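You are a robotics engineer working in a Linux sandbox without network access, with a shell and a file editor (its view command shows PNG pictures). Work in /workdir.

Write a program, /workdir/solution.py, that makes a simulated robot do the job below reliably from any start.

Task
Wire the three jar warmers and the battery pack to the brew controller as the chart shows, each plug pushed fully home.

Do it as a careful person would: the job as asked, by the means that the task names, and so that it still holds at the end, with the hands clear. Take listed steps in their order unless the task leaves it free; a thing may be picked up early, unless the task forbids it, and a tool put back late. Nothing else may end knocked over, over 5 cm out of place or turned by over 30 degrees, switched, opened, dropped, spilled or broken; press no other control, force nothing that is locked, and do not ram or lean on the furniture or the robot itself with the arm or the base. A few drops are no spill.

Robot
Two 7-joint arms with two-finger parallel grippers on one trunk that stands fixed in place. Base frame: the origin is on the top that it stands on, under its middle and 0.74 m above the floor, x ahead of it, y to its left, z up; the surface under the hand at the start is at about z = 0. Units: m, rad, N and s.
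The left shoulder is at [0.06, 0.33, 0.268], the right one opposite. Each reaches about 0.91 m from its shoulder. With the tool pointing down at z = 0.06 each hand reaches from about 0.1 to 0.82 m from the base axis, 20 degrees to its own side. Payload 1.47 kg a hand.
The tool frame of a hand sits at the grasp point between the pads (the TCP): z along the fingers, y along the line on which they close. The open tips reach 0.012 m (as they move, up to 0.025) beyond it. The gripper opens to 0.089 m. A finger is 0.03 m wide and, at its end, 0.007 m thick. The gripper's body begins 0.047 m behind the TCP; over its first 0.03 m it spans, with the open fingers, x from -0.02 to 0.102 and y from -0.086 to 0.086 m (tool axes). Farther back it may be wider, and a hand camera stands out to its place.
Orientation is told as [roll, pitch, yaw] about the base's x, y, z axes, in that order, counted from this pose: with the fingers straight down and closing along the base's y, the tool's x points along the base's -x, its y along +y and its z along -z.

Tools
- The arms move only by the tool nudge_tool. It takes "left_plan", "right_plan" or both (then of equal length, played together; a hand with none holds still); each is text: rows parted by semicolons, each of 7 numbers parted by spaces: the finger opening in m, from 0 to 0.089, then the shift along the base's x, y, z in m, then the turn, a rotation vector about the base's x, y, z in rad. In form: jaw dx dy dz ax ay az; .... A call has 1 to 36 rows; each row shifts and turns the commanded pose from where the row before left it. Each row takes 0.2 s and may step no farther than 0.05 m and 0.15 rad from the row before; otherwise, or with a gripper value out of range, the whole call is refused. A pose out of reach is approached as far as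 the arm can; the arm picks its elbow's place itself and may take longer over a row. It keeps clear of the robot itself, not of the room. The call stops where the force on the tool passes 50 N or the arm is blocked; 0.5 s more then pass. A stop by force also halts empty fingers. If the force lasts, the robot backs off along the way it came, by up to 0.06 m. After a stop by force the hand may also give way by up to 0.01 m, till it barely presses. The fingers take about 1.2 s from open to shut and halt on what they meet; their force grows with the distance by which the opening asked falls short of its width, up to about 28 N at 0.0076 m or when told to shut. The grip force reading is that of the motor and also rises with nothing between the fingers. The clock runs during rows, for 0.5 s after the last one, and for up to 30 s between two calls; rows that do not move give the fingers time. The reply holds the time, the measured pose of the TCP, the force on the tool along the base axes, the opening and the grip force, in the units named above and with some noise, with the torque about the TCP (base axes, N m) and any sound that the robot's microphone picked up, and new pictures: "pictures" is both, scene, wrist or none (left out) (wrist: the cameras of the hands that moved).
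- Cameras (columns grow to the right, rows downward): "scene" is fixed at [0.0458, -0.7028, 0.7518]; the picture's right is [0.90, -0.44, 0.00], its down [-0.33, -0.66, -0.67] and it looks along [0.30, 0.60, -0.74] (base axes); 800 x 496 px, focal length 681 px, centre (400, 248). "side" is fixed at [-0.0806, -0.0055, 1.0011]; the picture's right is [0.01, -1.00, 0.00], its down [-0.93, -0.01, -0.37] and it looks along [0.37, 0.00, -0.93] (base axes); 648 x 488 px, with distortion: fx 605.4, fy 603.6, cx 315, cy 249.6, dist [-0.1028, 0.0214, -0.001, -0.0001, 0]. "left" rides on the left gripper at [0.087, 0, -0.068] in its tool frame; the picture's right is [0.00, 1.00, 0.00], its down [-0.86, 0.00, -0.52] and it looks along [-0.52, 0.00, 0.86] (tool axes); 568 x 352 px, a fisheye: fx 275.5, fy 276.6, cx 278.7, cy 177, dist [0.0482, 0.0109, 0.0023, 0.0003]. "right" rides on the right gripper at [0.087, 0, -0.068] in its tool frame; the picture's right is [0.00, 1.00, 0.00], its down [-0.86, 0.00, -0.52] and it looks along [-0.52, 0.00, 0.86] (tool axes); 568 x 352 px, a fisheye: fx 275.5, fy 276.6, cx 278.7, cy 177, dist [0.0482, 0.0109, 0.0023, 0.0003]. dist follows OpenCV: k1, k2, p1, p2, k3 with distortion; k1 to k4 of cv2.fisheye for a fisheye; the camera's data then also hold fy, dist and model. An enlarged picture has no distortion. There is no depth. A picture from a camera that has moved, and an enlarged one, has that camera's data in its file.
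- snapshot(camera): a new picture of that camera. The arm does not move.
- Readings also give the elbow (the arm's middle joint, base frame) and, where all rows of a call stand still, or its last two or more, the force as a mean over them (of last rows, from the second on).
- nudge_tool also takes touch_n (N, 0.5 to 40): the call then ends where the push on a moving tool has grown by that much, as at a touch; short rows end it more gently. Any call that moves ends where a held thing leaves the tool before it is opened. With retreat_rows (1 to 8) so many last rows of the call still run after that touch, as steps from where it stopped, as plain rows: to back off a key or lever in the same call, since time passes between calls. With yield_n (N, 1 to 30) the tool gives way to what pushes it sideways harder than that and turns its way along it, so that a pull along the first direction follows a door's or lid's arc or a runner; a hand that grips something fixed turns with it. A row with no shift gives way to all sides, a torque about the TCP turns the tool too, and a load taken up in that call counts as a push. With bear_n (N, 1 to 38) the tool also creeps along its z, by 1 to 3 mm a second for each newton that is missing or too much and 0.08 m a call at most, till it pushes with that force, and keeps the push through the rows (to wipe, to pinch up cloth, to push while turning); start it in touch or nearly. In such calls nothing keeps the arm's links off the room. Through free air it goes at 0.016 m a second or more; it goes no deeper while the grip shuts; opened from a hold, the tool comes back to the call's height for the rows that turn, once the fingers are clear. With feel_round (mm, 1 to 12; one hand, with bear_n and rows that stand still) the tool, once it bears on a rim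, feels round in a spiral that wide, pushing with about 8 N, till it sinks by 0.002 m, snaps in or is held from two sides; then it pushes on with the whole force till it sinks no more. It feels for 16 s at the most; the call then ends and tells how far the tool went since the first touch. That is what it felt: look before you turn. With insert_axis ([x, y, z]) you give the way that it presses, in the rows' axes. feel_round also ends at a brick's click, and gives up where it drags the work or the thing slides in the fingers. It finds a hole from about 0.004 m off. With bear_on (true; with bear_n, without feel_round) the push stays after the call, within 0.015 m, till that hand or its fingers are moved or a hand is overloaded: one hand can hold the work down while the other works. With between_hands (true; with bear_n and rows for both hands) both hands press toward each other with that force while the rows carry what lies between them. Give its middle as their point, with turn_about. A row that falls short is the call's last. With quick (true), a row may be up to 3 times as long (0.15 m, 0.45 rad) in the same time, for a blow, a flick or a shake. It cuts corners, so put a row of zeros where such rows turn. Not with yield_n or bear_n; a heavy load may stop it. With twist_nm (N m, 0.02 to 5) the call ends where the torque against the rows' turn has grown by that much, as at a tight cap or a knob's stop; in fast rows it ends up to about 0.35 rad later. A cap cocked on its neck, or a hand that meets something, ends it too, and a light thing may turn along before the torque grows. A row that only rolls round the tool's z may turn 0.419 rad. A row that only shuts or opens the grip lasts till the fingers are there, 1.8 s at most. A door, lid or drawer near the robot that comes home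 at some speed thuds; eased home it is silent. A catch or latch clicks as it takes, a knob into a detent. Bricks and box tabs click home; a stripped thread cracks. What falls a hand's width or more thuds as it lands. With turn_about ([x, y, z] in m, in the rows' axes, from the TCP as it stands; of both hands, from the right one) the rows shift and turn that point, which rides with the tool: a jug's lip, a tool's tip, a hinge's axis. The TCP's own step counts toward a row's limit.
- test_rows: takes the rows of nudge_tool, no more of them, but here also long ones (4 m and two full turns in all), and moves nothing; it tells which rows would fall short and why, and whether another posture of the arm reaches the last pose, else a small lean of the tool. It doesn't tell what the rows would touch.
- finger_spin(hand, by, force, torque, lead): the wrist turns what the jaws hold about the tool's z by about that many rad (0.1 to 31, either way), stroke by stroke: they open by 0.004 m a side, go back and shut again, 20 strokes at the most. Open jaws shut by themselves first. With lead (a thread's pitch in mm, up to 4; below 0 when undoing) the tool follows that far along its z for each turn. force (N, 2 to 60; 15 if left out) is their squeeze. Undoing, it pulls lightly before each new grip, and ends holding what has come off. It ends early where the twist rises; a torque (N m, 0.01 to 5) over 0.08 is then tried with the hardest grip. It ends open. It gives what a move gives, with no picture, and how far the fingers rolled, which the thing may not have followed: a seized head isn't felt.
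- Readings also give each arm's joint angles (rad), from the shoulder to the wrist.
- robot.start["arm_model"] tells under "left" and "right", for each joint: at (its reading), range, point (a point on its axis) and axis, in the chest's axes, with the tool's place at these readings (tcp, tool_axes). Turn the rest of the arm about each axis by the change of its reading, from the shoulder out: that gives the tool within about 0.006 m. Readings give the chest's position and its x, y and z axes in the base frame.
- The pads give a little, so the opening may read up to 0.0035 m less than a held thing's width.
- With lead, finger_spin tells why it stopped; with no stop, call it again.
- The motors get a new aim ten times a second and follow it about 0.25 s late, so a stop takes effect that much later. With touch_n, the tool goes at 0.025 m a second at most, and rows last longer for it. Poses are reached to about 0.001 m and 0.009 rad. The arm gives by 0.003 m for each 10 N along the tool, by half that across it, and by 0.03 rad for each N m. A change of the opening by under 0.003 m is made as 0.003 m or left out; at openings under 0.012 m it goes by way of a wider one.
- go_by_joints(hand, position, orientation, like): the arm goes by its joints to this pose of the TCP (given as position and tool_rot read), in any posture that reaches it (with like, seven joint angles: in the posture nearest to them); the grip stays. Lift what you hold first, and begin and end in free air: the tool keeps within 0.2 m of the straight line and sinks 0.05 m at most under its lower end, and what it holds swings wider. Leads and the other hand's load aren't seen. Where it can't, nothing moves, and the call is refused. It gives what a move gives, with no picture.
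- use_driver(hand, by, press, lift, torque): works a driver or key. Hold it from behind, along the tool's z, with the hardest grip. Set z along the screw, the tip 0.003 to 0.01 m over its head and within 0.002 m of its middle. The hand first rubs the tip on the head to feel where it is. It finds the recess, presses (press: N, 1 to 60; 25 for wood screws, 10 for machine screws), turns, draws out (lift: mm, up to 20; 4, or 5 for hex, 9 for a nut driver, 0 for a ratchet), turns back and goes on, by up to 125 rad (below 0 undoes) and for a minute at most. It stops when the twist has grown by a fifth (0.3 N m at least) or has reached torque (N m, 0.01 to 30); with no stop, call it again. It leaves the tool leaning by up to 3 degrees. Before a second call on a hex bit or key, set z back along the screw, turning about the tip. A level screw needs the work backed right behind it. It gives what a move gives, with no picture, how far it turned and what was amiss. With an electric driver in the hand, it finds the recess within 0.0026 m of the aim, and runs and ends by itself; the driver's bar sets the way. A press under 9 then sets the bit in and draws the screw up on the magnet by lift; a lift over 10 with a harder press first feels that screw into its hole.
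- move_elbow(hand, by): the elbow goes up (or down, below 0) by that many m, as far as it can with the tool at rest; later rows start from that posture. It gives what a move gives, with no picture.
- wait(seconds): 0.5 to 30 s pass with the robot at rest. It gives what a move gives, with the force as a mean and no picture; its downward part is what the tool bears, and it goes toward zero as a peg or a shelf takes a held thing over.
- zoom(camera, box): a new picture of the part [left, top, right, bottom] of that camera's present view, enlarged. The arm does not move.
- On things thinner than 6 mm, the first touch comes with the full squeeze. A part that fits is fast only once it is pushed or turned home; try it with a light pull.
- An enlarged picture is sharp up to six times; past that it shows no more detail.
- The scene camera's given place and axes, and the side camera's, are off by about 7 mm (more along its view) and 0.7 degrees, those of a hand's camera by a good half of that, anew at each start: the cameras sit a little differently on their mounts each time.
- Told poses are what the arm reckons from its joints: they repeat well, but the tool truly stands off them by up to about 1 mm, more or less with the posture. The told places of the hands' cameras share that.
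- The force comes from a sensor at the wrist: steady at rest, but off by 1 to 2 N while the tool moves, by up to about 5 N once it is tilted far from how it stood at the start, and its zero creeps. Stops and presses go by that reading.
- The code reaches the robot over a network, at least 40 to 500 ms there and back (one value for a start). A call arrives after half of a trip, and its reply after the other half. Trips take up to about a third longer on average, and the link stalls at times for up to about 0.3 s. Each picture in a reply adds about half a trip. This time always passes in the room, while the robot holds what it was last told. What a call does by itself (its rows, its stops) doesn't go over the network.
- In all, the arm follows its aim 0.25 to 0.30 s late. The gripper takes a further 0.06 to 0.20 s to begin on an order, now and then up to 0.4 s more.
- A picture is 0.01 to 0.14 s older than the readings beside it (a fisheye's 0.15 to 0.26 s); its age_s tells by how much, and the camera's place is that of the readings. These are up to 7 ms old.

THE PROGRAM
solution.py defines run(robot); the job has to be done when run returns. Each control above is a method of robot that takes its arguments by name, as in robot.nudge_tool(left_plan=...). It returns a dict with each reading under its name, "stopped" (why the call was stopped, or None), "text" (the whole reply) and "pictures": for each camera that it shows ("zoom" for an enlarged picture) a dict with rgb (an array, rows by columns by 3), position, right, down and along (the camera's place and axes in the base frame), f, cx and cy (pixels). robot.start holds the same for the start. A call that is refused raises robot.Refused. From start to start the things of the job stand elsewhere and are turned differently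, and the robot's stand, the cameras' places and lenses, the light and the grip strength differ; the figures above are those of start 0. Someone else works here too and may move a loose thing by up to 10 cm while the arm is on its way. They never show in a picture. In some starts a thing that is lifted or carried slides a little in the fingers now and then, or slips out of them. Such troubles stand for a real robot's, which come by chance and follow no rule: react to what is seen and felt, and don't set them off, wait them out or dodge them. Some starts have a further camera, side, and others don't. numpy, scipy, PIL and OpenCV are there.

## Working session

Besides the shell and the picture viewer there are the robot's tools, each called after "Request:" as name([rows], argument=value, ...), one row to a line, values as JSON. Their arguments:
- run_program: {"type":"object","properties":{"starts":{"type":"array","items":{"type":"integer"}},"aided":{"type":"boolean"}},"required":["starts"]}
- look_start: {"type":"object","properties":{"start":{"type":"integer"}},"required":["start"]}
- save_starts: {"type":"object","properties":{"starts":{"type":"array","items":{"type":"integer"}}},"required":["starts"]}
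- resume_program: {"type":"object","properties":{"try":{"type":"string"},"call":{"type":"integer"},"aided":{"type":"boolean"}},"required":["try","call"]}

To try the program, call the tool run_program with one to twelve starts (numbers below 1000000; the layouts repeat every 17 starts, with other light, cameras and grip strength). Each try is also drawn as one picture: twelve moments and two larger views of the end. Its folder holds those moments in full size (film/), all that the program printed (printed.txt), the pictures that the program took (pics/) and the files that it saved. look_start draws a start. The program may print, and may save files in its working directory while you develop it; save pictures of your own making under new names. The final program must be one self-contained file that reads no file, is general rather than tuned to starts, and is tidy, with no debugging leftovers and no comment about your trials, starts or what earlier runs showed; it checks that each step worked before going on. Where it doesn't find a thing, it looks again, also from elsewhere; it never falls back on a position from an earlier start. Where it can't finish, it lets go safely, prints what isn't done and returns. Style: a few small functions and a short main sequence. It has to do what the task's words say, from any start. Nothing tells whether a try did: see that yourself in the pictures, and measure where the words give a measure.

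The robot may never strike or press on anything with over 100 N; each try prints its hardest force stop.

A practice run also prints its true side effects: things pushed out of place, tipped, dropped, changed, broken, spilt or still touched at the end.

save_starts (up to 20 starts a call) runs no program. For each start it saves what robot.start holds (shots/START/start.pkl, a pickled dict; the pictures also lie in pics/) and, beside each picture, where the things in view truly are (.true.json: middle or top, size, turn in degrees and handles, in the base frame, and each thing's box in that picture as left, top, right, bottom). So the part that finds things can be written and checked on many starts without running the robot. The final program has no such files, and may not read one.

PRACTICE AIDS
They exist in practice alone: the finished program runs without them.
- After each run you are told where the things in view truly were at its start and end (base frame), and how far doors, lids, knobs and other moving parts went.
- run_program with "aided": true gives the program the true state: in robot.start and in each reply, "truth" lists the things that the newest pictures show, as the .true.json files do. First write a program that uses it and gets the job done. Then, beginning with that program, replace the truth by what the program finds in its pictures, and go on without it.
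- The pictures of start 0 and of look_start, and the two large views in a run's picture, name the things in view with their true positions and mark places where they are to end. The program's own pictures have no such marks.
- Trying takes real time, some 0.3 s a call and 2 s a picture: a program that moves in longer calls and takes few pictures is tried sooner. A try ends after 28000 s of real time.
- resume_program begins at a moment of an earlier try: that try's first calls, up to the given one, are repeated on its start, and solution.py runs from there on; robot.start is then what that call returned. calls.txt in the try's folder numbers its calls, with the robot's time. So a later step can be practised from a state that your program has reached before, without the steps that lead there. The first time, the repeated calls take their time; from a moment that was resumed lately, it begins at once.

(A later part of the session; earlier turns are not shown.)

View /workdir/dev/v/side0.jpg

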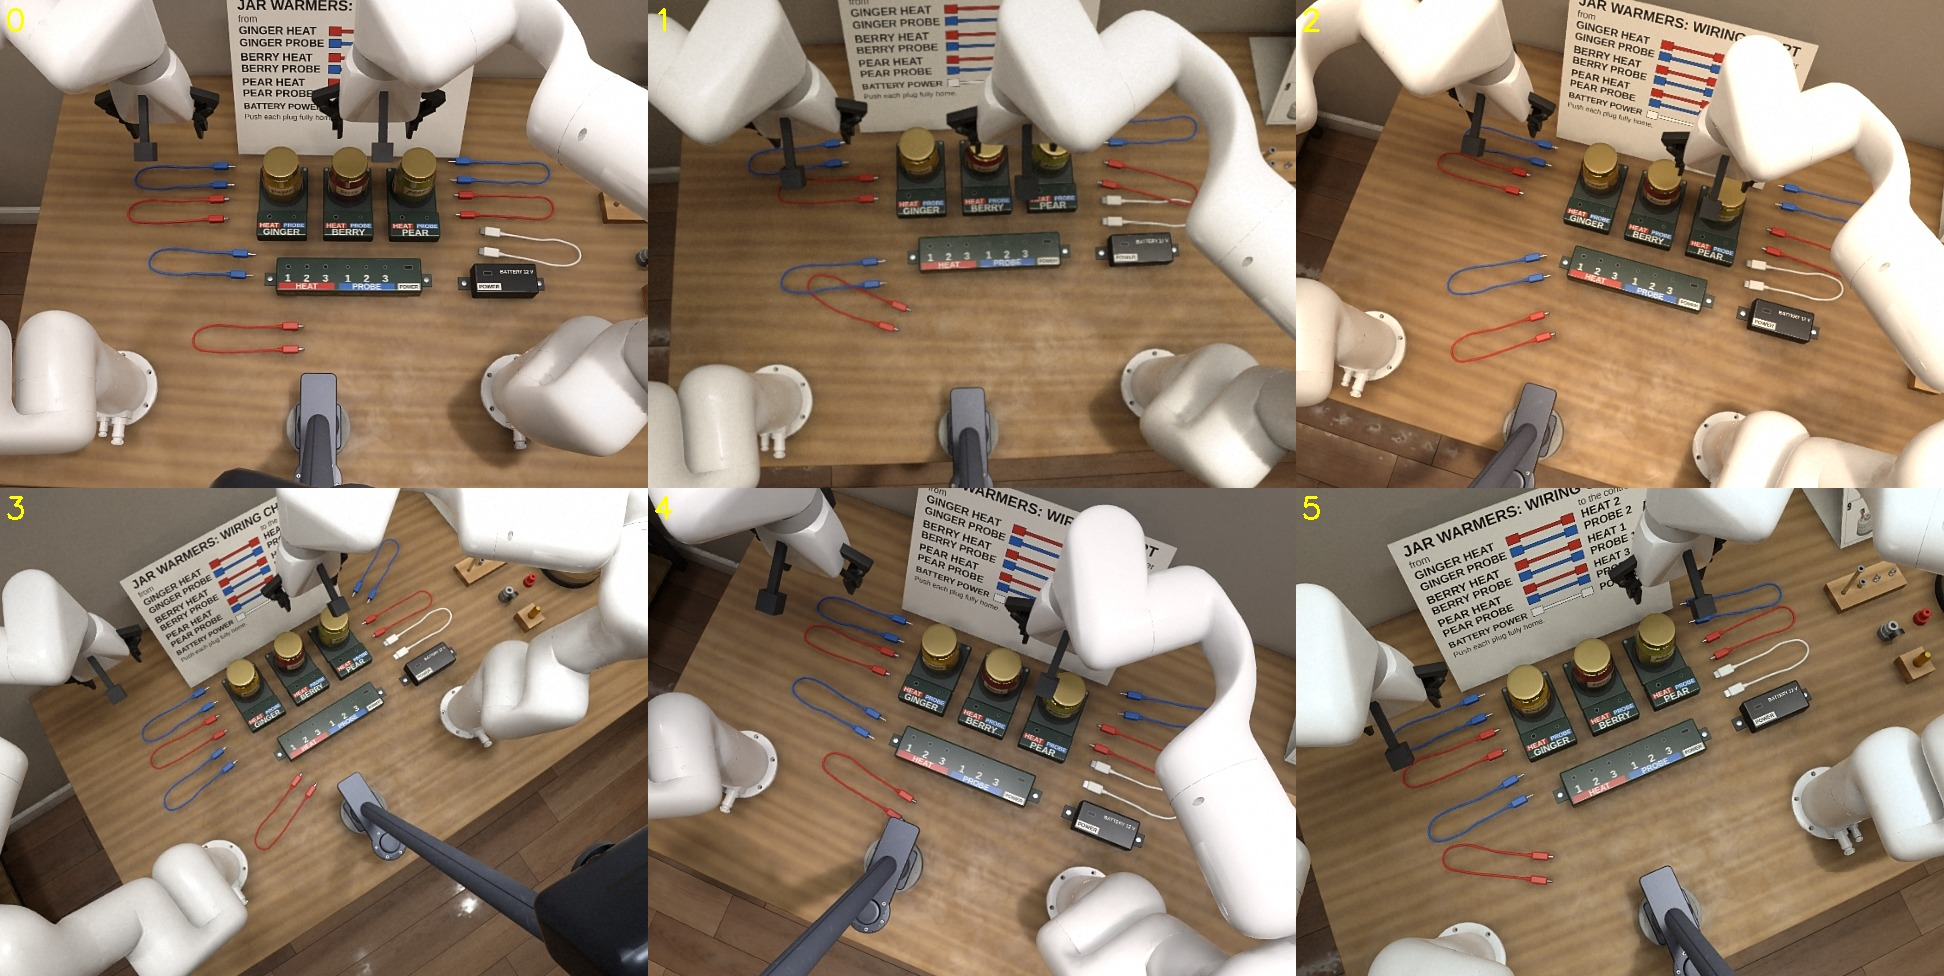

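View /workdir/dev/v/side1.jpg

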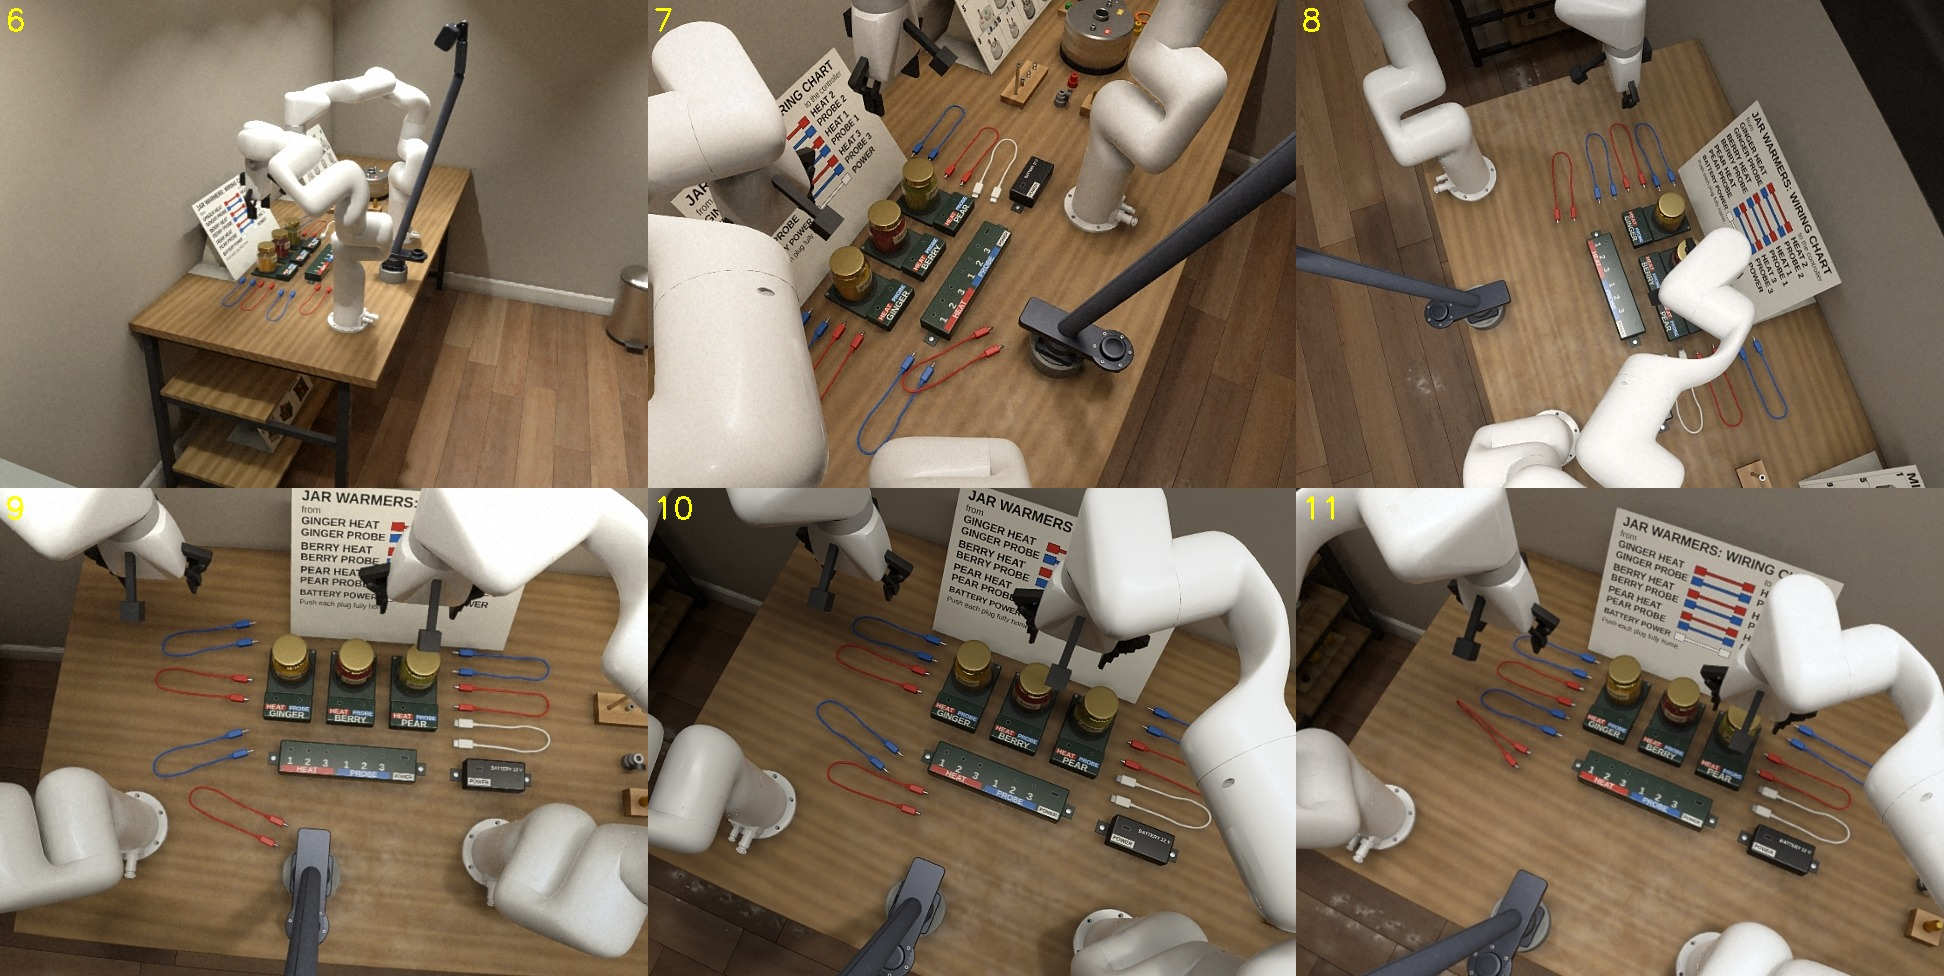

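View /workdir/dev/v/side2.jpg

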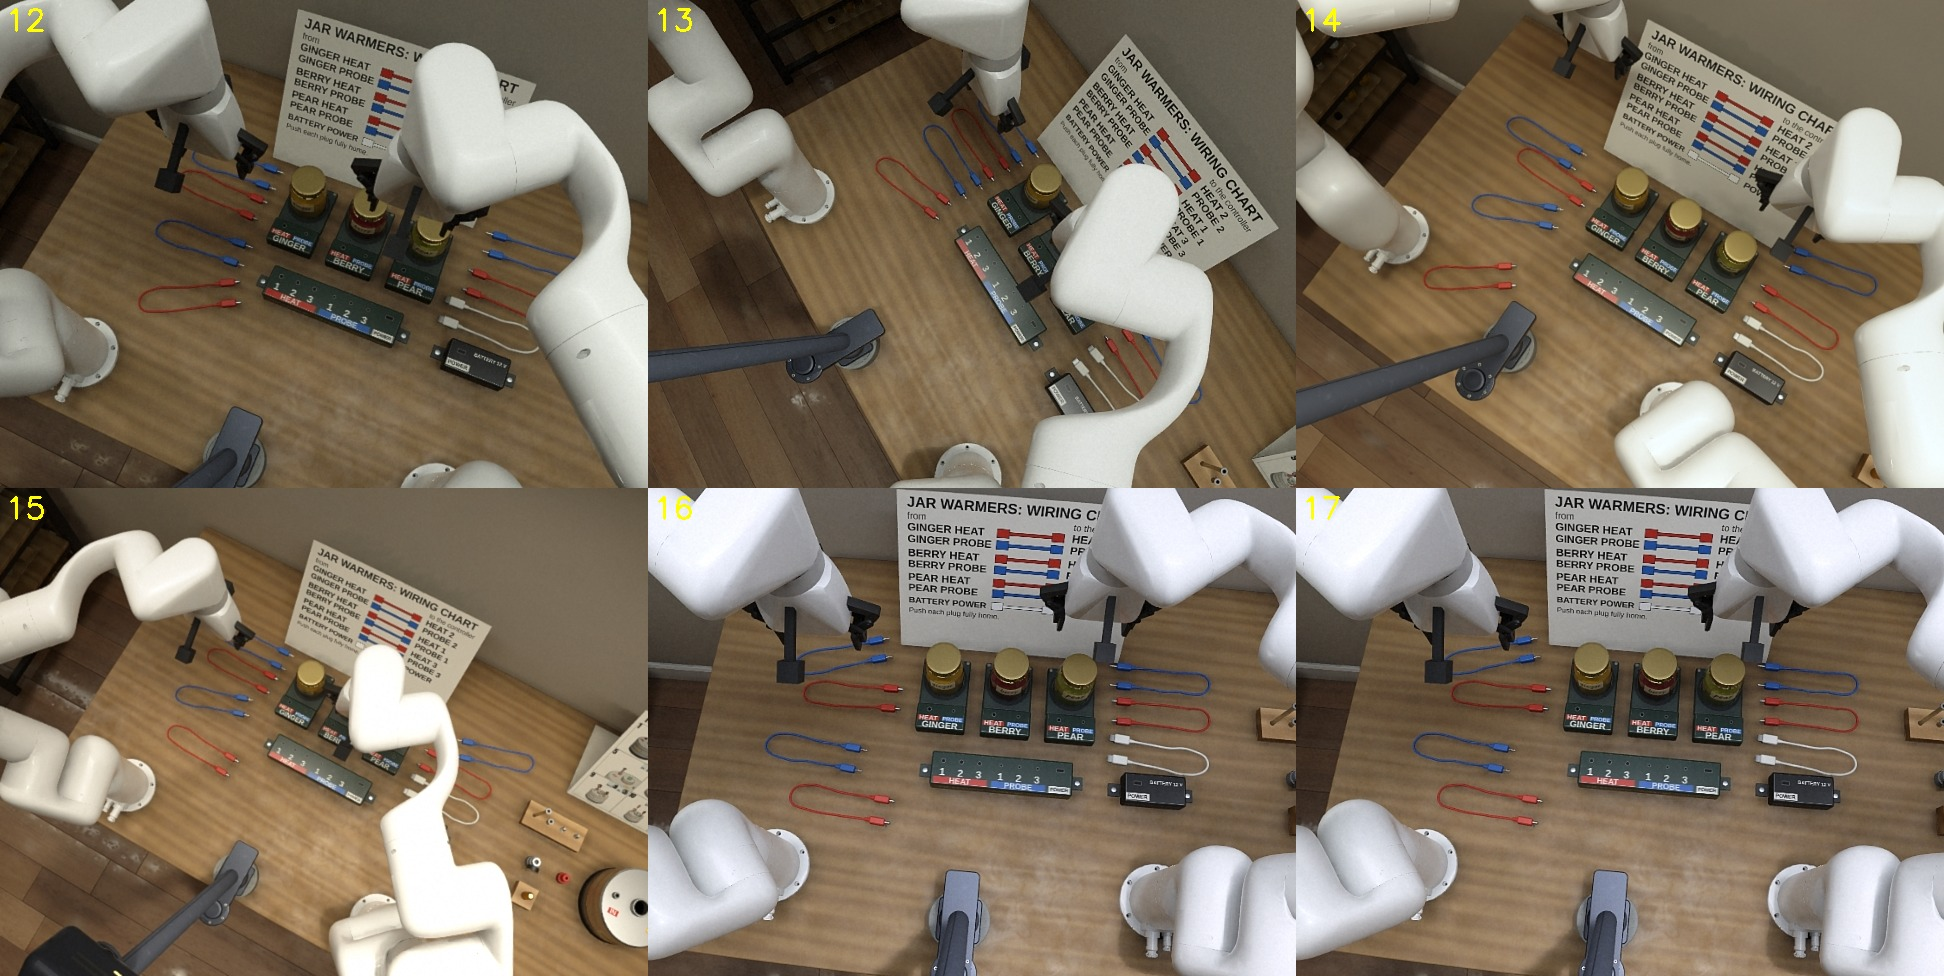

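View /workdir/dev/v/scene0.jpg

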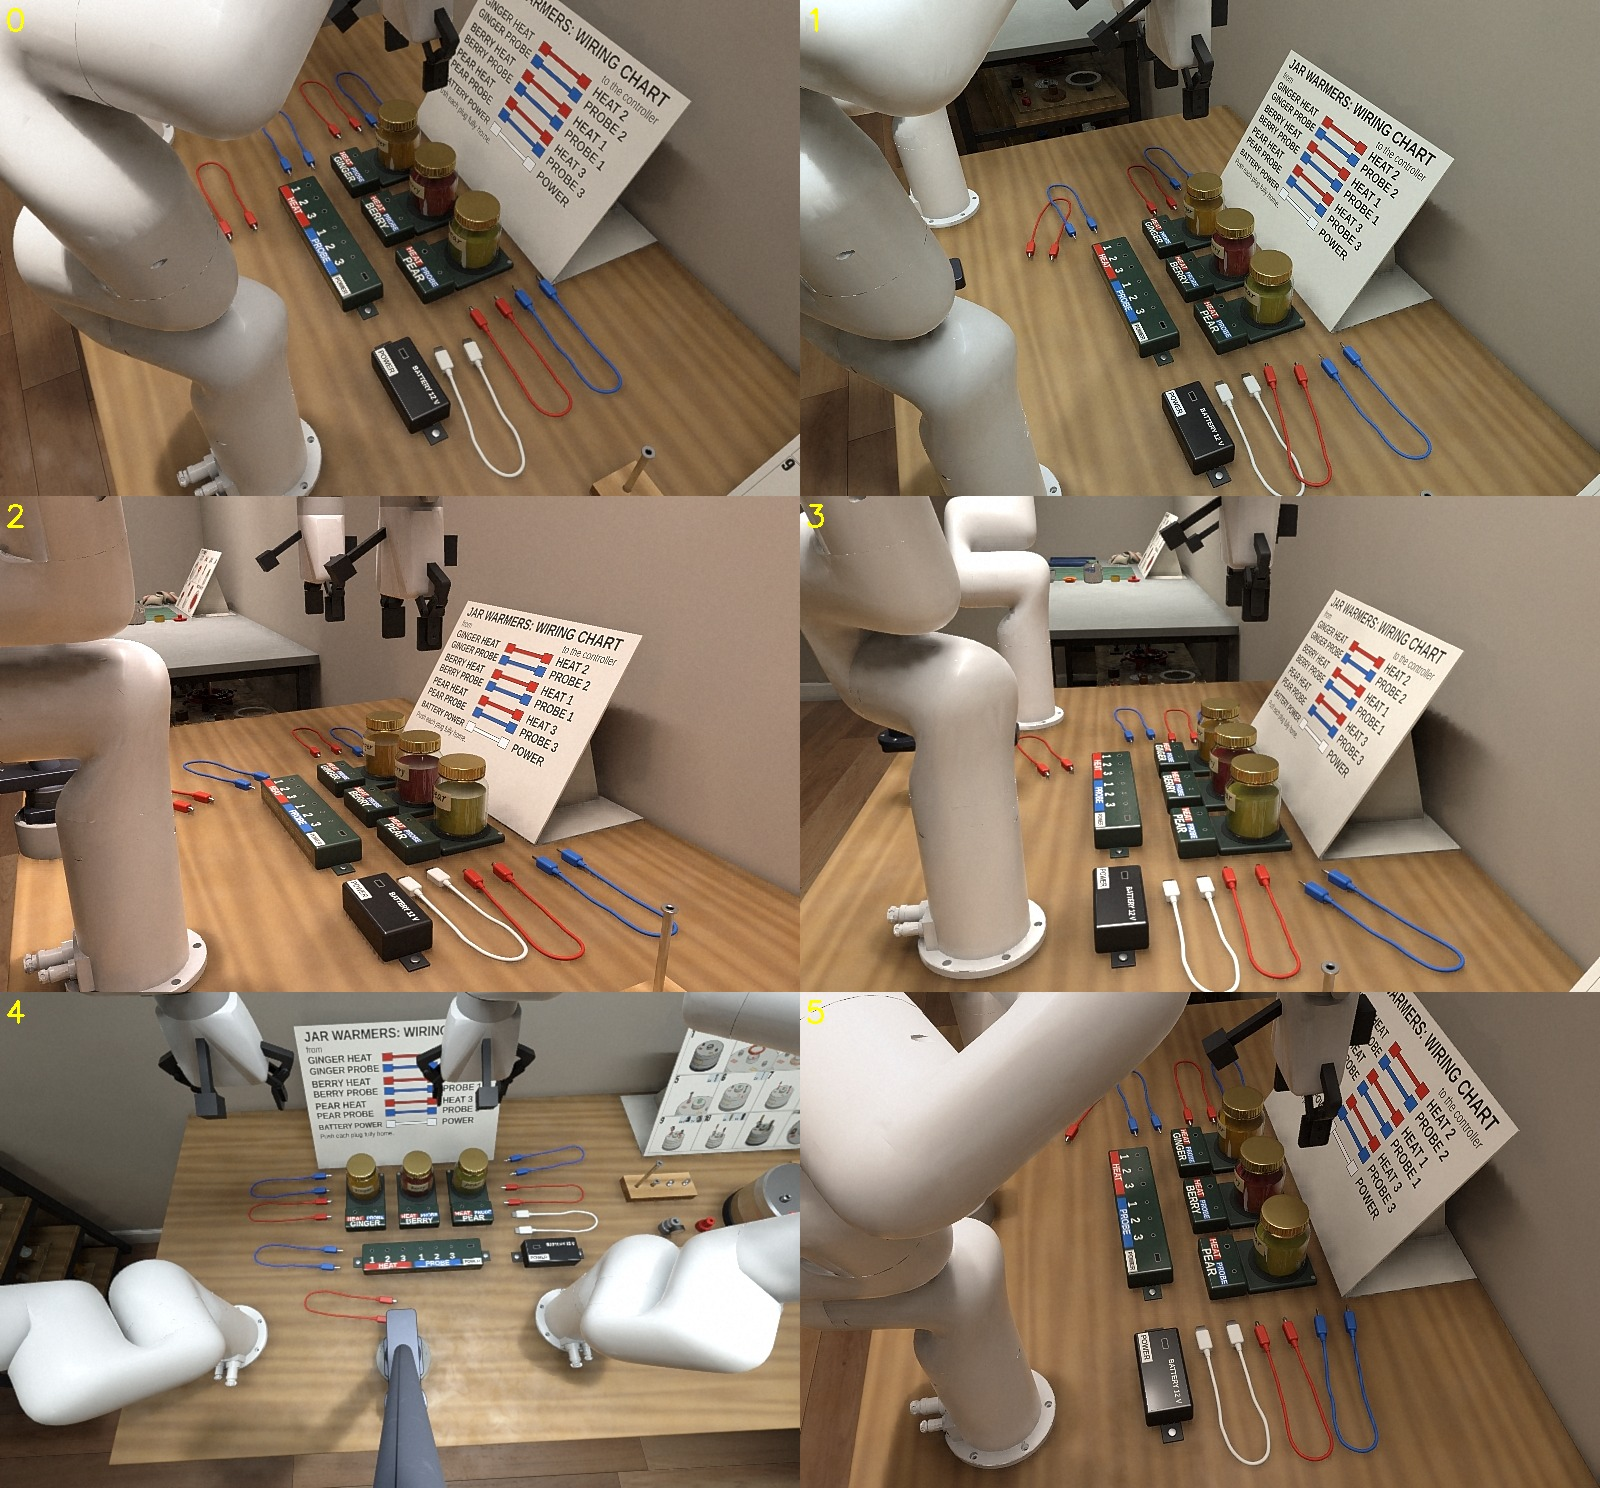

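```bash
cd /workdir; python3 -c "
import cv2,numpy as np
ims=[]
for s in range(17):
    im=cv2.imread(f'shots/{s}/pics/000_right.png')[::-1,::-1].copy()
    cv2.putText(im,str(s),(5,30),0,1,(0,255,255),2)
    ims.append(im[:,50:500])
ims+= [ims[0]*0]*3
m=np.vstack([np.hstack(ims[i*4:i*4+4]) for i in range(5)])
cv2.imwrite('dev/v/right.jpg',m,[1,90])
import pickle
for s in range(17):
    d=pickle.load(open(f'shots/{s}/start.pkl','rb'))
    print(s,d['left_position'],d['right_position'],d['left_tool_rot'],d['chest position'],[ (c,p['position'].round(2).tolist(),p['rgb'].shape[:2],p['f']) for c,p in d['pictures'].items() if c in('scene','side')], d['pictures']['left']['f'], d['arm_model']['left']['point'][0], d['right_joint angles'])
"
```

```text
0 [0.4052, 0.2237, 0.258] [0.3842, -0.0748, 0.2939] [0.0, -0.002, 0.0] [0.0001, -0.0001, 0.2682] [('scene', [0.05, -0.7, 0.75], (496, 800), 681.4), ('side', [-0.08, -0.01, 1.0], (488, 648), 605.4)] 275.5 [0.06, 0.33, 0.0] [0.74, -0.223, -0.065, 2.087, -0.017, 1.279, -2.463]
1 [0.4194, 0.1961, 0.3139] [0.3849, -0.0734, 0.3454] [0.002, -0.002, 0.002] [-0.0001, -0.0002, 0.2681] [('scene', [0.11, -0.77, 0.69], (496, 800), 620.5), ('side', [0.09, 0.0, 1.07], (488, 648), 605.4)] 275.5 [0.06, 0.33, 0.0] [0.707, -0.218, -0.033, 1.936, -0.007, 1.424, -2.466]
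2 [0.4358, 0.1562, 0.2613] [0.4303, -0.1725, 0.2701] [0.001, 0.0, 0.002] [0.0001, 0.0001, 0.268] [('scene', [0.05, -0.93, 0.41], (496, 800), 681.4), ('side', [0.05, -0.12, 1.06], (488, 648), 589.4)] 275.5 [0.06, 0.33, 0.0] [1.377, -0.401, -0.845, 2.171, -0.312, 1.26, -2.468]
3 [0.4614, 0.2705, 0.2524] [0.3787, -0.1012, 0.2969] [-0.005, -0.002, 0.005] [-0.0001, -0.0002, 0.268] [('scene', [0.18, -0.92, 0.45], (496, 800), 663.1), ('side', [0.0, 0.13, 1.06], (488, 648), 477.5)] 275.5 [0.06, 0.33, 0.0] [0.846, -0.298, -0.194, 2.143, -0.061, 1.293, -2.464]
4 [0.3318, 0.2079, 0.3519] [0.3703, -0.1258, 0.3044] [0.002, 0.0, 0.002] [0.0, 0.0002, 0.2681] [('scene', [-0.1, -0.0, 0.78], (496, 800), 384.8), ('side', [0.05, -0.11, 1.06], (488, 648), 590.0)] 275.5 [0.06, 0.33, 0.0] [0.97, -0.391, -0.325, 2.185, -0.124, 1.33, -2.445]
5 [0.397, 0.2377, 0.271] [0.4311, -0.1684, 0.2702] [0.0, 0.002, 0.0] [-0.0, 0.0002, 0.268] [('scene', [0.21, -0.73, 0.73], (496, 800), 681.4), ('side', [0.07, 0.07, 1.02], (488, 648), 605.4)] 275.5 [0.06, 0.33, 0.0] [1.442, -0.414, -0.89, 2.159, -0.333, 1.269, -2.443]
6 [0.3927, 0.2451, 0.2934] [0.3878, -0.0538, 0.3256] [0.0, 0.0, 0.002] [-0.0, -0.0, 0.268] [('scene', [0.11, -0.74, 0.65], (496, 800), 610.0), ('side', [-0.4, 1.85, 1.02], (488, 648), 605.4)] 275.5 [0.06, 0.33, 0.0] [0.627, -0.173, 0.066, 1.946, 0.012, 1.368, -2.454]
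7 [0.3508, 0.174, 0.3524] [0.3745, -0.1146, 0.3553] [0.0, 0.0, 0.002] [0.0001, 0.0, 0.2681] [('scene', [0.27, -0.79, 0.69], (496, 800), 547.2), ('side', [-0.03, 0.4, 0.91], (488, 648), 539.5)] 275.5 [0.06, 0.33, 0.0] [1.051, -0.353, -0.365, 2.004, -0.124, 1.47, -2.423]
8 [0.4398, 0.303, 0.2756] [0.433, -0.1631, 0.2767] [0.0, 0.0, 0.0] [0.0001, 0.0001, 0.2678] [('scene', [0.01, 0.49, 0.85], (496, 800), 681.4), ('side', [0.19, -0.34, 1.39], (488, 648), 605.4)] 275.5 [0.06, 0.33, 0.0] [1.421, -0.382, -0.867, 2.135, -0.302, 1.274, -2.461]
9 [0.3933, 0.2453, 0.3104] [0.3729, -0.1203, 0.326] [0.002, -0.002, 0.003] [0.0001, 0.0003, 0.2681] [('scene', [0.35, -0.88, 0.38], (496, 800), 613.1), ('side', [0.0, -0.0, 1.02], (488, 648), 556.4)] 275.5 [0.06, 0.33, 0.0] [1.094, -0.386, -0.412, 2.107, -0.154, 1.395, -2.405]
10 [0.3975, 0.2371, 0.2997] [0.3836, -0.0799, 0.3502] [0.0, -0.002, 0.0] [-0.0002, -0.0002, 0.268] [('scene', [-0.14, 0.49, 0.75], (496, 800), 681.4), ('side', [0.01, -0.07, 1.03], (488, 648), 578.0)] 275.5 [0.06, 0.33, 0.0] [0.756, -0.232, -0.084, 1.934, -0.021, 1.44, -2.466]
11 [0.3595, 0.1555, 0.3154] [0.41, -0.2141, 0.2524] [0.0, 0.002, 0.002] [-0.0003, -0.0, 0.268] [('scene', [0.16, 0.77, 0.34], (496, 800), 675.6), ('side', [-0.01, -0.17, 1.01], (488, 648), 555.8)] 275.5 [0.06, 0.33, 0.0] [1.335, -0.579, -0.848, 2.304, -0.443, 1.276, -2.428]
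12 [0.3583, 0.1579, 0.3218] [0.371, -0.1246, 0.3393] [0.0, -0.002, 0.0] [-0.0, -0.0001, 0.268] [('scene', [0.01, -0.78, 0.62], (496, 800), 681.4), ('side', [0.01, -0.13, 1.02], (488, 648), 582.3)] 275.5 [0.06, 0.33, 0.0] [1.086, -0.396, -0.403, 2.075, -0.154, 1.435, -2.412]
13 [0.4232, 0.1881, 0.2645] [0.3723, -0.1214, 0.3297] [0.0, 0.0, 0.002] [0.0001, -0.0, 0.268] [('scene', [0.08, -0.79, 0.61], (496, 800), 658.7), ('side', [0.16, -0.17, 1.04], (488, 648), 521.3)] 275.5 [0.06, 0.33, 0.0] [1.087, -0.389, -0.405, 2.1, -0.154, 1.403, -2.41]
14 [0.4942, 0.1164, 0.2514] [0.4093, -0.3062, 0.2672] [0.0, 0.0, 0.0] [0.0001, 0.0002, 0.2678] [('scene', [0.39, 0.62, 0.69], (496, 800), 681.4), ('side', [0.02, -0.22, 1.08], (488, 648), 548.1)] 275.5 [0.06, 0.33, 0.0] [1.168, -0.731, -0.852, 2.311, -0.536, 1.393, -2.574]
15 [0.4021, 0.2285, 0.334] [0.3793, -0.0979, 0.3371] [0.0, 0.0, -0.001] [0.0001, -0.0, 0.2679] [('scene', [-0.13, 0.43, 0.82], (496, 800), 681.4), ('side', [0.08, -0.15, 1.43], (488, 648), 605.4)] 275.5 [0.06, 0.33, 0.0] [0.766, -0.286, -0.117, 2.021, -0.033, 1.407, -2.482]
16 [0.3327, 0.2064, 0.3558] [0.4351, -0.1588, 0.2668] [0.0, 0.0, 0.0] [-0.0002, 0.0001, 0.2679] [('scene', [0.53, 0.81, 1.05], (496, 800), 681.4), ('side', [-0.01, -0.02, 1.03], (488, 648), 592.1)] 275.5 [0.06, 0.33, 0.0] [1.452, -0.37, -0.899, 2.147, -0.305, 1.244, -2.456]
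```

```bash
cd /workdir; cat > dev/lib0.py <<'EOF'
import time, pickle, os
import numpy as np, cv2
from scipy.spatial.transform import Rotation as Rot
DOWN=np.diag([-1.,1.,-1.])
def rot(v): return Rot.from_rotvec(np.asarray(v,float)).as_matrix()
def rpy(r,p,y): return Rot.from_euler('xyz',[r,p,y]).as_matrix()@DOWN
class Arm:
    def __init__(s,robot,side):
        s.r=robot; s.side=side; s.take(robot.start); s.jaw=s.width
    def take(s,rep):
        s.rep=rep
        if s.side+'_position' in rep:
            s.p=np.array(rep[s.side+'_position']); s.R=rpy(*rep[s.side+'_tool_rot']); s.width=rep[s.side+'_gripper_width']
            s.f=np.array(rep[s.side+'_contact_force']); s.q=np.array(rep[s.side+'_joint angles'])
        return rep
    def rows(s,p,R,jaw=None,step=0.04,turn=0.12,p0=None,R0=None):
        p0=s.p if p0 is None else p0; R0=s.R if R0 is None else R0
        jaw=s.jaw if jaw is None else jaw
        d=np.asarray(p)-p0; w=Rot.from_matrix(R@R0.T).as_rotvec()
        n=int(max(1,np.ceil(np.linalg.norm(d)/step),np.ceil(np.linalg.norm(w)/turn)))
        return [[jaw,*(d/n),*(w/n)]]*n
    def play(s,rows,**kw):
        for i in range(0,len(rows),36):
            t=time.time()
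            rep=s.take(s.r.nudge_tool(**{s.side+'_plan':'; '.join(' '.join('%.5f'%v for v in r) for r in rows[i:i+36])},**kw))
            s.jaw=rows[min(i+35,len(rows)-1)][0]
            print(s.side,'t',rep['t'],'p',s.p,'f',s.f,'w',s.width,rep[s.side+'_finger_force'],'stop',rep['stopped'],'real %.1f'%(time.time()-t))
            if rep['stopped']: print(rep['text']); break
        return rep
    def go(s,p=None,R=None,jaw=None,step=0.04,turn=0.12,**kw):
        p=s.p if p is None else p; R=s.R if R is None else R
        rep=s.play(s.rows(p,R,jaw,step,turn),**kw)
        print('   err',(s.p-p).round(4),Rot.from_matrix(s.R@R.T).as_rotvec().round(3),'q',s.q)
        return rep
    def grip(s,jaw): return s.play([[jaw,0,0,0,0,0,0]])
SAVED={}
def keep(name,rep,cam):
    pic=rep['pictures'][cam]
    SAVED[name]=dict(pic=pic,rep={k:v for k,v in rep.items() if k!='pictures'})
    cv2.imwrite(name+'.png',pic['rgb'][:,:,::-1])
    pickle.dump(SAVED[name],open(name+'.pkl','wb'))
    return pic
def project(pic,P):
    d=np.atleast_2d(P)-pic['position']
    c=d@np.array([pic['right'],pic['down'],pic['along']]).T
    if pic.get('model')=='fisheye':
        r=np.hypot(c[:,0],c[:,1])+1e-12; th=np.arctan2(r,c[:,2]); k=pic['dist']
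        g=th*(1+k[0]*th**2+k[1]*th**4+k[2]*th**6+k[3]*th**8)/r
        u=c[:,:2]*g[:,None]
    else:
        u=c[:,:2]/c[:,2:]
        if pic.get('dist') is not None:
            k=pic['dist']; r2=(u**2).sum(1,keepdims=True); u=u*(1+k[0]*r2+k[1]*r2**2)
    return u*[pic['f'],pic.get('fy',pic['f'])]+[pic['cx'],pic['cy']]
def zoom_at(robot,pic,cam,P,k,name):
    u=project(pic,P)[0]; h,w=pic['rgb'].shape[:2]
    u=np.clip(u,[w/k/2,h/k/2],[w-w/k/2,h-h/k/2])
    t=time.time()
    rep=robot.zoom(camera=cam,box=[int(u[0]-w/k/2),int(u[1]-h/k/2),int(u[0]+w/k/2),int(u[1]+h/k/2)])
    z=keep(name,rep,'zoom'); print(name,{a:(b if a!='rgb' else b.shape) for a,b in z.items()},'real %.1f'%(time.time()-t))
    return z
EOF
cat > dev/e1.py <<'EOF'
def run(robot):
    print(os.getcwd(), os.path.exists('/workdir/dev'), [a for a in dir(robot) if a[0]!='_'])
    L=Arm(robot,'left'); Rr=Arm(robot,'right')
    L.go([0.35,0.35,0.3])
    rep=Rr.go([0.36,-0.05,0.2],rpy(0,0.3,0)); print(rep['text'])
    rep=robot.snapshot(camera='right'); print(rep['text']); pic=keep('a0',rep,'right')
    zoom_at(robot,pic,'right',[0.3,0.0,0.025],2,'a1')
    zoom_at(robot,pic,'right',[0.3,0.0,0.025],5,'a2')
    zoom_at(robot,pic,'right',[0.3,-0.12,0.025],5,'a3')
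    zoom_at(robot,pic,'right',[0.38,-0.06,0.025],4,'a4')
    Rr.go([0.42,-0.27,0.13],rpy(0,0.3,0))
    pic=keep('b0',robot.snapshot(camera='right'),'right')
    zoom_at(robot,pic,'right',[0.36,-0.27,0.005],3,'b1')
    zoom_at(robot,pic,'right',[0.44,-0.27,0.005],4,'b2')
    zoom_at(robot,pic,'right',[0.28,-0.27,0.025],4,'b3')
    Rr.go([0.3,-0.1,0.25],rpy(0,0,0))
    L.go([0.3,0.15,0.28],rpy(-1.1,0,0)@rot([0,0,0]))
    L.go(R=rot([-1.05,0,0])@rpy(0,0,-1.57))
    pic=keep('c0',robot.snapshot(camera='left'),'left')
    Rr.grip(0.013)
    pic=keep('c1',robot.snapshot(camera='left'),'left')
    sc=keep('s0',robot.snapshot(camera='scene'),'scene')
    zoom_at(robot,sc,'scene',Rr.p+[0,0,0.05],2,'s1')
    zoom_at(robot,pic,'left',Rr.p+[0,0,0.03],3,'c2')
EOF
cat dev/lib0.py dev/e1.py > solution.py
```

```text
(no output)
```

Request:
run_program(starts=[0], aided=true)

```text
start 0: the program ran to its end; ended at 27 s after 21 calls; force stops 0; side effects: none; picture: runs/002_start0/film.png
truly, at the start (base frame, m): red lead middle [0.148, 0.146, 0.003]; red plug middle [0.13, 0.048, 0.007], turned -178.0 degrees; red plug middle [0.17, 0.049, 0.007], turned -178.0 degrees; red lead middle [0.401, -0.366, 0.003]; red plug middle [0.381, -0.269, 0.007], turned -180.0 degrees; red plug middle [0.421, -0.269, 0.007], turned -180.0 degrees; red lead middle [0.386, 0.287, 0.003]; red plug middle [0.369, 0.189, 0.007], turned -178.0 degrees; red plug middle [0.409, 0.191, 0.007], turned -178.0 degrees; blue lead middle [0.473, -0.366, 0.003]; blue plug middle [0.453, -0.266, 0.007], turned -180.0 degrees; blue plug middle [0.493, -0.266, 0.007], turned -180.0 degrees; blue lead middle [0.287, 0.239, 0.003]; blue plug middle [0.262, 0.141, 0.007], turned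 177.0 degrees; blue plug middle [0.302, 0.139, 0.007], turned 177.0 degrees; blue lead middle [0.457, 0.285, 0.003]
truly, at the end (base frame, m): red lead middle [0.148, 0.146, 0.003]; red plug middle [0.13, 0.048, 0.007], turned -178.0 degrees; red plug middle [0.17, 0.049, 0.007], turned -178.0 degrees; red lead middle [0.401, -0.366, 0.003]; red plug middle [0.381, -0.269, 0.007], turned -180.0 degrees; red plug middle [0.421, -0.269, 0.007], turned -180.0 degrees; red lead middle [0.386, 0.287, 0.003]; red plug middle [0.369, 0.189, 0.007], turned -178.0 degrees; red plug middle [0.409, 0.191, 0.007], turned -178.0 degrees; blue lead middle [0.473, -0.366, 0.003]; blue plug middle [0.453, -0.266, 0.007], turned -180.0 degrees; blue plug middle [0.493, -0.266, 0.007], turned -180.0 degrees; blue lead middle [0.287, 0.239, 0.003]; blue plug middle [0.262, 0.141, 0.007], turned 177.0 degrees; blue plug middle [0.302, 0.139, 0.007], turned 177.0 degrees; blue lead middle [0.457, 0.285, 0.003]
right': array([ 7.0e-04,  1.0e+00, -2.8e-03]), 'down': array([0.9703, 0.    , 0.242 ]), 'along': array([ 0.242 , -0.0029, -0.9703]), 'f': 1064.8, 'cx': 324.2, 'cy': 215.3, 'age_s': 0.223, 'rgb': (568, 568, 3)} real 1.1
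right t 9.7 p [ 0.4208 -0.2698  0.1305] f [-1.  -0.9  0.1] w 0.0888 0.0 stop None real 2.0
   err [0.0008 0.0002 0.0005] [0.002 0.    0.   ] q [ 0.461  0.023 -0.321  2.281  0.054  1.136 -3.033]
b1 {'position': array([ 0.357 , -0.2696,  0.2197]), 'right': array([ 2.e-04,  1.e+00, -5.e-04]), 'down': array([ 9.707e-01, -1.000e-04,  2.402e-01]), 'along': array([ 2.402e-01, -6.000e-04, -9.707e-01]), 'f': 753.6, 'cx': 287.6, 'cy': 474.7, 'age_s': 0.197, 'rgb': (568, 568, 3)} real 1.0
b2 {'position': array([ 0.357 , -0.2695,  0.2197]), 'right': array([ 2.e-04,  1.e+00, -5.e-04]), 'down': array([ 9.707e-01, -1.000e-04,  2.402e-01]), 'along': array([ 2.402e-01, -6.000e-04, -9.707e-01]), 'f': 1055.9, 'cx': 286.6, 'cy': 147.9, 'age_s': 0.203, 'rgb': (568, 568, 3)} real 1.0
b3 {'position': array([ 0.357 , -0.2695,  0.2197]), 'right': array([ 2.e-04,  1.e+00, -5.e-04]), 'down': array([ 9.707e-01, -1.000e-04,  2.402e-01]), 'along': array([ 2.402e-01, -6.000e-04, -9.707e-01]), 'f': 953.1, 'cx': 286.8, 'cy': 794.5, 'age_s': 0.2, 'rgb': (568, 568, 3)} real 0.9
right t 15.5 p [ 0.3003 -0.1002  0.2492] f [-0.3  0.4  0.1] w 0.0888 0.1 stop None real 2.0
   err [ 0.0003 -0.0002 -0.0008] [ 0.002  0.002 -0.002] q [ 0.709 -0.487  0.045  2.438  0.024  1.189 -2.4  ]
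left t 18.5 p [0.2997 0.1504 0.2801] f [-0.1  0.2  0.2] w 0.0888 0.1 stop None real 2.1
   err [-0.0003  0.0004  0.0001] [0.006 0.003 0.002] q [ 1.122 -1.571 -1.143  2.913 -0.349  0.853 -2.506]
left t 21.5 p [0.3003 0.1478 0.2816] f [-0.5  0.1  0.2] w 0.0888 0.0 stop None real 2.1
   err [ 0.0006 -0.0026  0.0015] [-0.004  0.506  0.281] q [ 1.379 -2.016 -1.213  2.836 -0.867  1.162 -3.056]
right t 24.3 p [ 0.3002 -0.1003  0.2491] f [-0.3  0.2  0. ] w 0.0129 0.0 stop None real 1.3
s1 {'position': array([ 0.0458, -0.7028,  0.7518]), 'right': array([ 0.8956, -0.4448,  0.    ]), 'down': array([-0.3297, -0.6638, -0.6713]), 'along': array([ 0.2986,  0.6013, -0.7412]), 'f': 1362.7, 'cx': 472.0, 'cy': 496.0, 'age_s': 0.027, 'rgb': (496, 800, 3)} real 0.9
c2 {'position': array([0.2538, 0.2418, 0.2519]), 'right': array([ 0.836 ,  0.2643, -0.4808]), 'down': array([0.4734, 0.0954, 0.8756]), 'along': array([ 0.2774, -0.9597, -0.0453]), 'f': 759.5, 'cx': 448.3, 'cy': 252.7, 'age_s': 0.214, 'rgb': (568, 568, 3)} real 1.0
```

```bash
cd /workdir; ls runs/002_start0 runs/002_start0/*/ | head -70; head -c 3500 runs/002_start0/printed.txt; cat > dev/mont.py <<'EOF'
import sys,cv2,numpy as np
def mont(ims,cols,h=None,names=None):
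    out=[]
    for i,im in enumerate(ims):
        if h: im=cv2.resize(im,(int(im.shape[1]*h/im.shape[0]),h),interpolation=cv2.INTER_AREA if h<im.shape[0] else cv2.INTER_CUBIC)
        im=im.copy()
        if names: cv2.putText(im,str(names[i]),(4,16),0,0.5,(0,255,255),1)
        out.append(im)
    H=max(i.shape[0] for i in out); W=max(i.shape[1] for i in out)
    rows=(len(out)+cols-1)//cols
    m=np.zeros((H*rows,W*cols,3),np.uint8)
    for i,im in enumerate(out):
        if im.ndim==2: im=np.dstack([im]*3)
        m[i//cols*H:i//cols*H+im.shape[0],i%cols*W:i%cols*W+im.shape[1]]=im
    return m
if __name__=='__main__':
    cols=int(sys.argv[1]); h=int(sys.argv[2]); fs=sys.argv[3:]
    cv2.imwrite('/workdir/dev/v/m.jpg',mont([cv2.imread(f) for f in fs],cols,h or None,[f.split('/')[-1][:-4] for f in fs]),[1,90])
EOF
```

```text
runs/002_start0:
a0.pkl
a0.png
a1.pkl
a1.png
a2.pkl
a2.png
a3.pkl
a3.png
a4.pkl
a4.png
b0.pkl
b0.png
b1.pkl
b1.png
b2.pkl
b2.png
b3.pkl
b3.png
c0.pkl
c0.png
c1.pkl
c1.png
c2.pkl
c2.png
calls.txt
film
film.png
pics
printed.txt
s0.pkl
s0.png
s1.pkl
s1.png
solution.py

runs/002_start0/film/:
00_0s.png
01_5s.png
02_5s.png
03_10s.png
04_10s.png
05_16s.png
06_16s.png
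07_21s.png
08_21s.png
09_25s.png
10_25s.png
11_27s.png

runs/002_start0/pics/:
000_left.json
000_left.png
000_right.json
000_right.png
000_scene.json
000_scene.png
000_side.json
000_side.png
003_right.json
003_right.png
004_zoom.json
004_zoom.png
005_zoom.json
005_zoom.png
007_zoom.json
007_zoom.png
008_zoom.json
008_zoom.png
010_right.json
/workdir/runs/002_start0 True ['Refused', 'start']
left t 1.7 p [0.3497 0.3503 0.3   ] f [-0.1  0.2  0.2] w 0.0888 0.0 stop None real 1.2
   err [-0.0003  0.0003  0.    ] [-0.002 -0.001 -0.   ] q [ 1.115 -1.037 -0.728  2.356 -0.614  1.663 -2.519]
right t 3.4 p [ 0.3596 -0.05    0.2003] f [-1.  -1.   0.2] w 0.0888 0.0 stop None real 1.1
   err [-0.0004  0.      0.0003] [-0.002 -0.002  0.001] q [ 0.742  0.017 -0.087  2.079  0.187  1.29  -2.562]
t: 3.4
left_position: [0.3501, 0.3501, 0.2999]
left_tool_rot: [0.0, -0.002, 0.0]
left_contact_force: [-0.1, 0.1, 0.4]
left_wrist_torque: [-0.02, -0.02, 0.0]
left_gripper_width: 0.0888
left_finger_force: 0.1
left_joint angles: [1.117, -1.035, -0.728, 2.354, -0.614, 1.663, -2.519]
left_elbow: [-0.0101, 0.5542, 0.451]
right_position: [0.3596, -0.05, 0.2003]
right_tool_rot: [-0.002, 0.298, 0.0]
right_contact_force: [-1.0, -1.0, 0.2]
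right_wrist_torque: [0.14, -0.14, -0.05]
right_gripper_width: 0.0888
right_finger_force: 0.0
right_joint angles: [0.742, 0.017, -0.087, 2.079, 0.187, 1.29, -2.562]
right_elbow: [0.1059, -0.295, 0.5599]
right joints allow a turn about the tool's z of: [5.585, -0.349]
chest position: [0.0001, -0.0001, 0.2682]
chest axes: [[1.0, 0.0, 0.0], [0.0, 1.0, 0.0], [0.0, 0.0, 1.0]]
taken
a1 {'position': array([ 0.296 , -0.0496,  0.2893]), 'right': array([ 7.0e-04,  1.0e+00, -2.8e-03]), 'down': array([0.9703, 0.    , 0.242 ]), 'along': array([ 0.242 , -0.0029, -0.9703]), 'f': 444.3, 'cx': 163.2, 'cy': 417.0, 'age_s': 0.203, 'rgb': (568, 568, 3)} real 1.3
a2 {'position': array([ 0.296 , -0.0496,  0.2893]), 'right': array([ 7.0e-04,  1.0e+00, -2.8e-03]), 'down': array([0.9703, 0.    , 0.2419]), 'along': array([ 0.2419, -0.0029, -0.9703]), 'f': 1275.2, 'cx': 22.6, 'cy': 596.6, 'age_s': 0.22, 'rgb': (568, 568, 3)} real 1.0
a3 {'position': array([ 0.296 , -0.0496,  0.2893]), 'right': array([ 7.0e-04,  1.0e+00, -2.8e-03]), 'down': array([0.9703, 0.    , 0.2419]), 'along': array([ 0.2419, -0.0029, -0.9703]), 'f': 1221.3, 'cx': 637.6, 'cy': 585.8, 'age_s': 0.197, 'rgb': (568, 568, 3)} real 1.1
a4 {'position': array([ 0.296 , -0.0496,  0.2893]), 'right': array([ 7.0e-04,  1.0e+00, -2.8e-03]), 'down': array([0.9703, 0.    , 0.242 ]), 'along': array([ 0.242 , -0.0029, -0.9703]), 'f': 1064.8, 'cx': 324.2, 'cy': 215.3, 'age_s': 0.223, 'rgb': (568, 568, 3)} real 1.1
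right t 9.7 p [ 0.4208 -0.2698  0.1305] f [-1.  -0.9  0.1] w 0.0888 0.0 stop None real 2.0
   err [0.0008 0.0002 0.0005] [0.002 0.    0.   ] q [ 0.461  0.023 -0.321  2.281  0.054  1.136 -3.033]
b1 {'position': array([ 0.357 , -0.2696,  0.2197]), 'right': array([ 2.e-04,  1.e+00, -5.e-04]), 'down': array([ 9.707e-01, -1.000e-04,  2.402e-01]), 'along': array([ 2.402e-01, -6.000e-04, -9.707e-01]), 'f': 753.6, 'cx': 287.6, 'cy': 474.7, 'age_s': 0.197, 'rgb': (568, 568, 3)} real 1.0
b2 {'position': array([ 0.357 , -0.2695,  0.2197]), 'right': array([ 2.e-04,  1.e+00, -5.e-04]), 'down': array([ 9.707e-01, -1.000e-04,  2.402e-01]), 'along': array([ 2.402e-01, -6.000e-04, -9.707e-01]), 'f': 1055.9, 'cx': 286.6, 'cy': 147.9, 'age_s': 0.203, 'rgb': (568, 568, 3)} real 1.0
b3 {'position': array([ 0.357 , -0.2695,  0.2197]), 'right': array([ 2.e-04,  1.e+00, -5.e-04]), 'down': array([ 9.707e-01, -1.000e-04,  2.402e-01]), 'along': array([ 2.402e-01, -6.000e-04, -9.707e-01]), 'f': 953.1, 'cx': 286.8, 'cy': 794.5, 'age_s': 0.2, 'rgb': (568, 568, 3)} real 0.9
right t 15.5 p [ 0.3003 -0.1002  0.2492] f [-0.3  0.4  0.1] w 0.0888 0.1 stop None real 2.0
   e
```

```bash
cd /workdir/runs/002_start0; python3 ../../dev/mont.py 3 0 a1.png a2.png a3.png a4.png b1.png b2.png b3.png c2.png c0.png
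```

```text
(no output)
```

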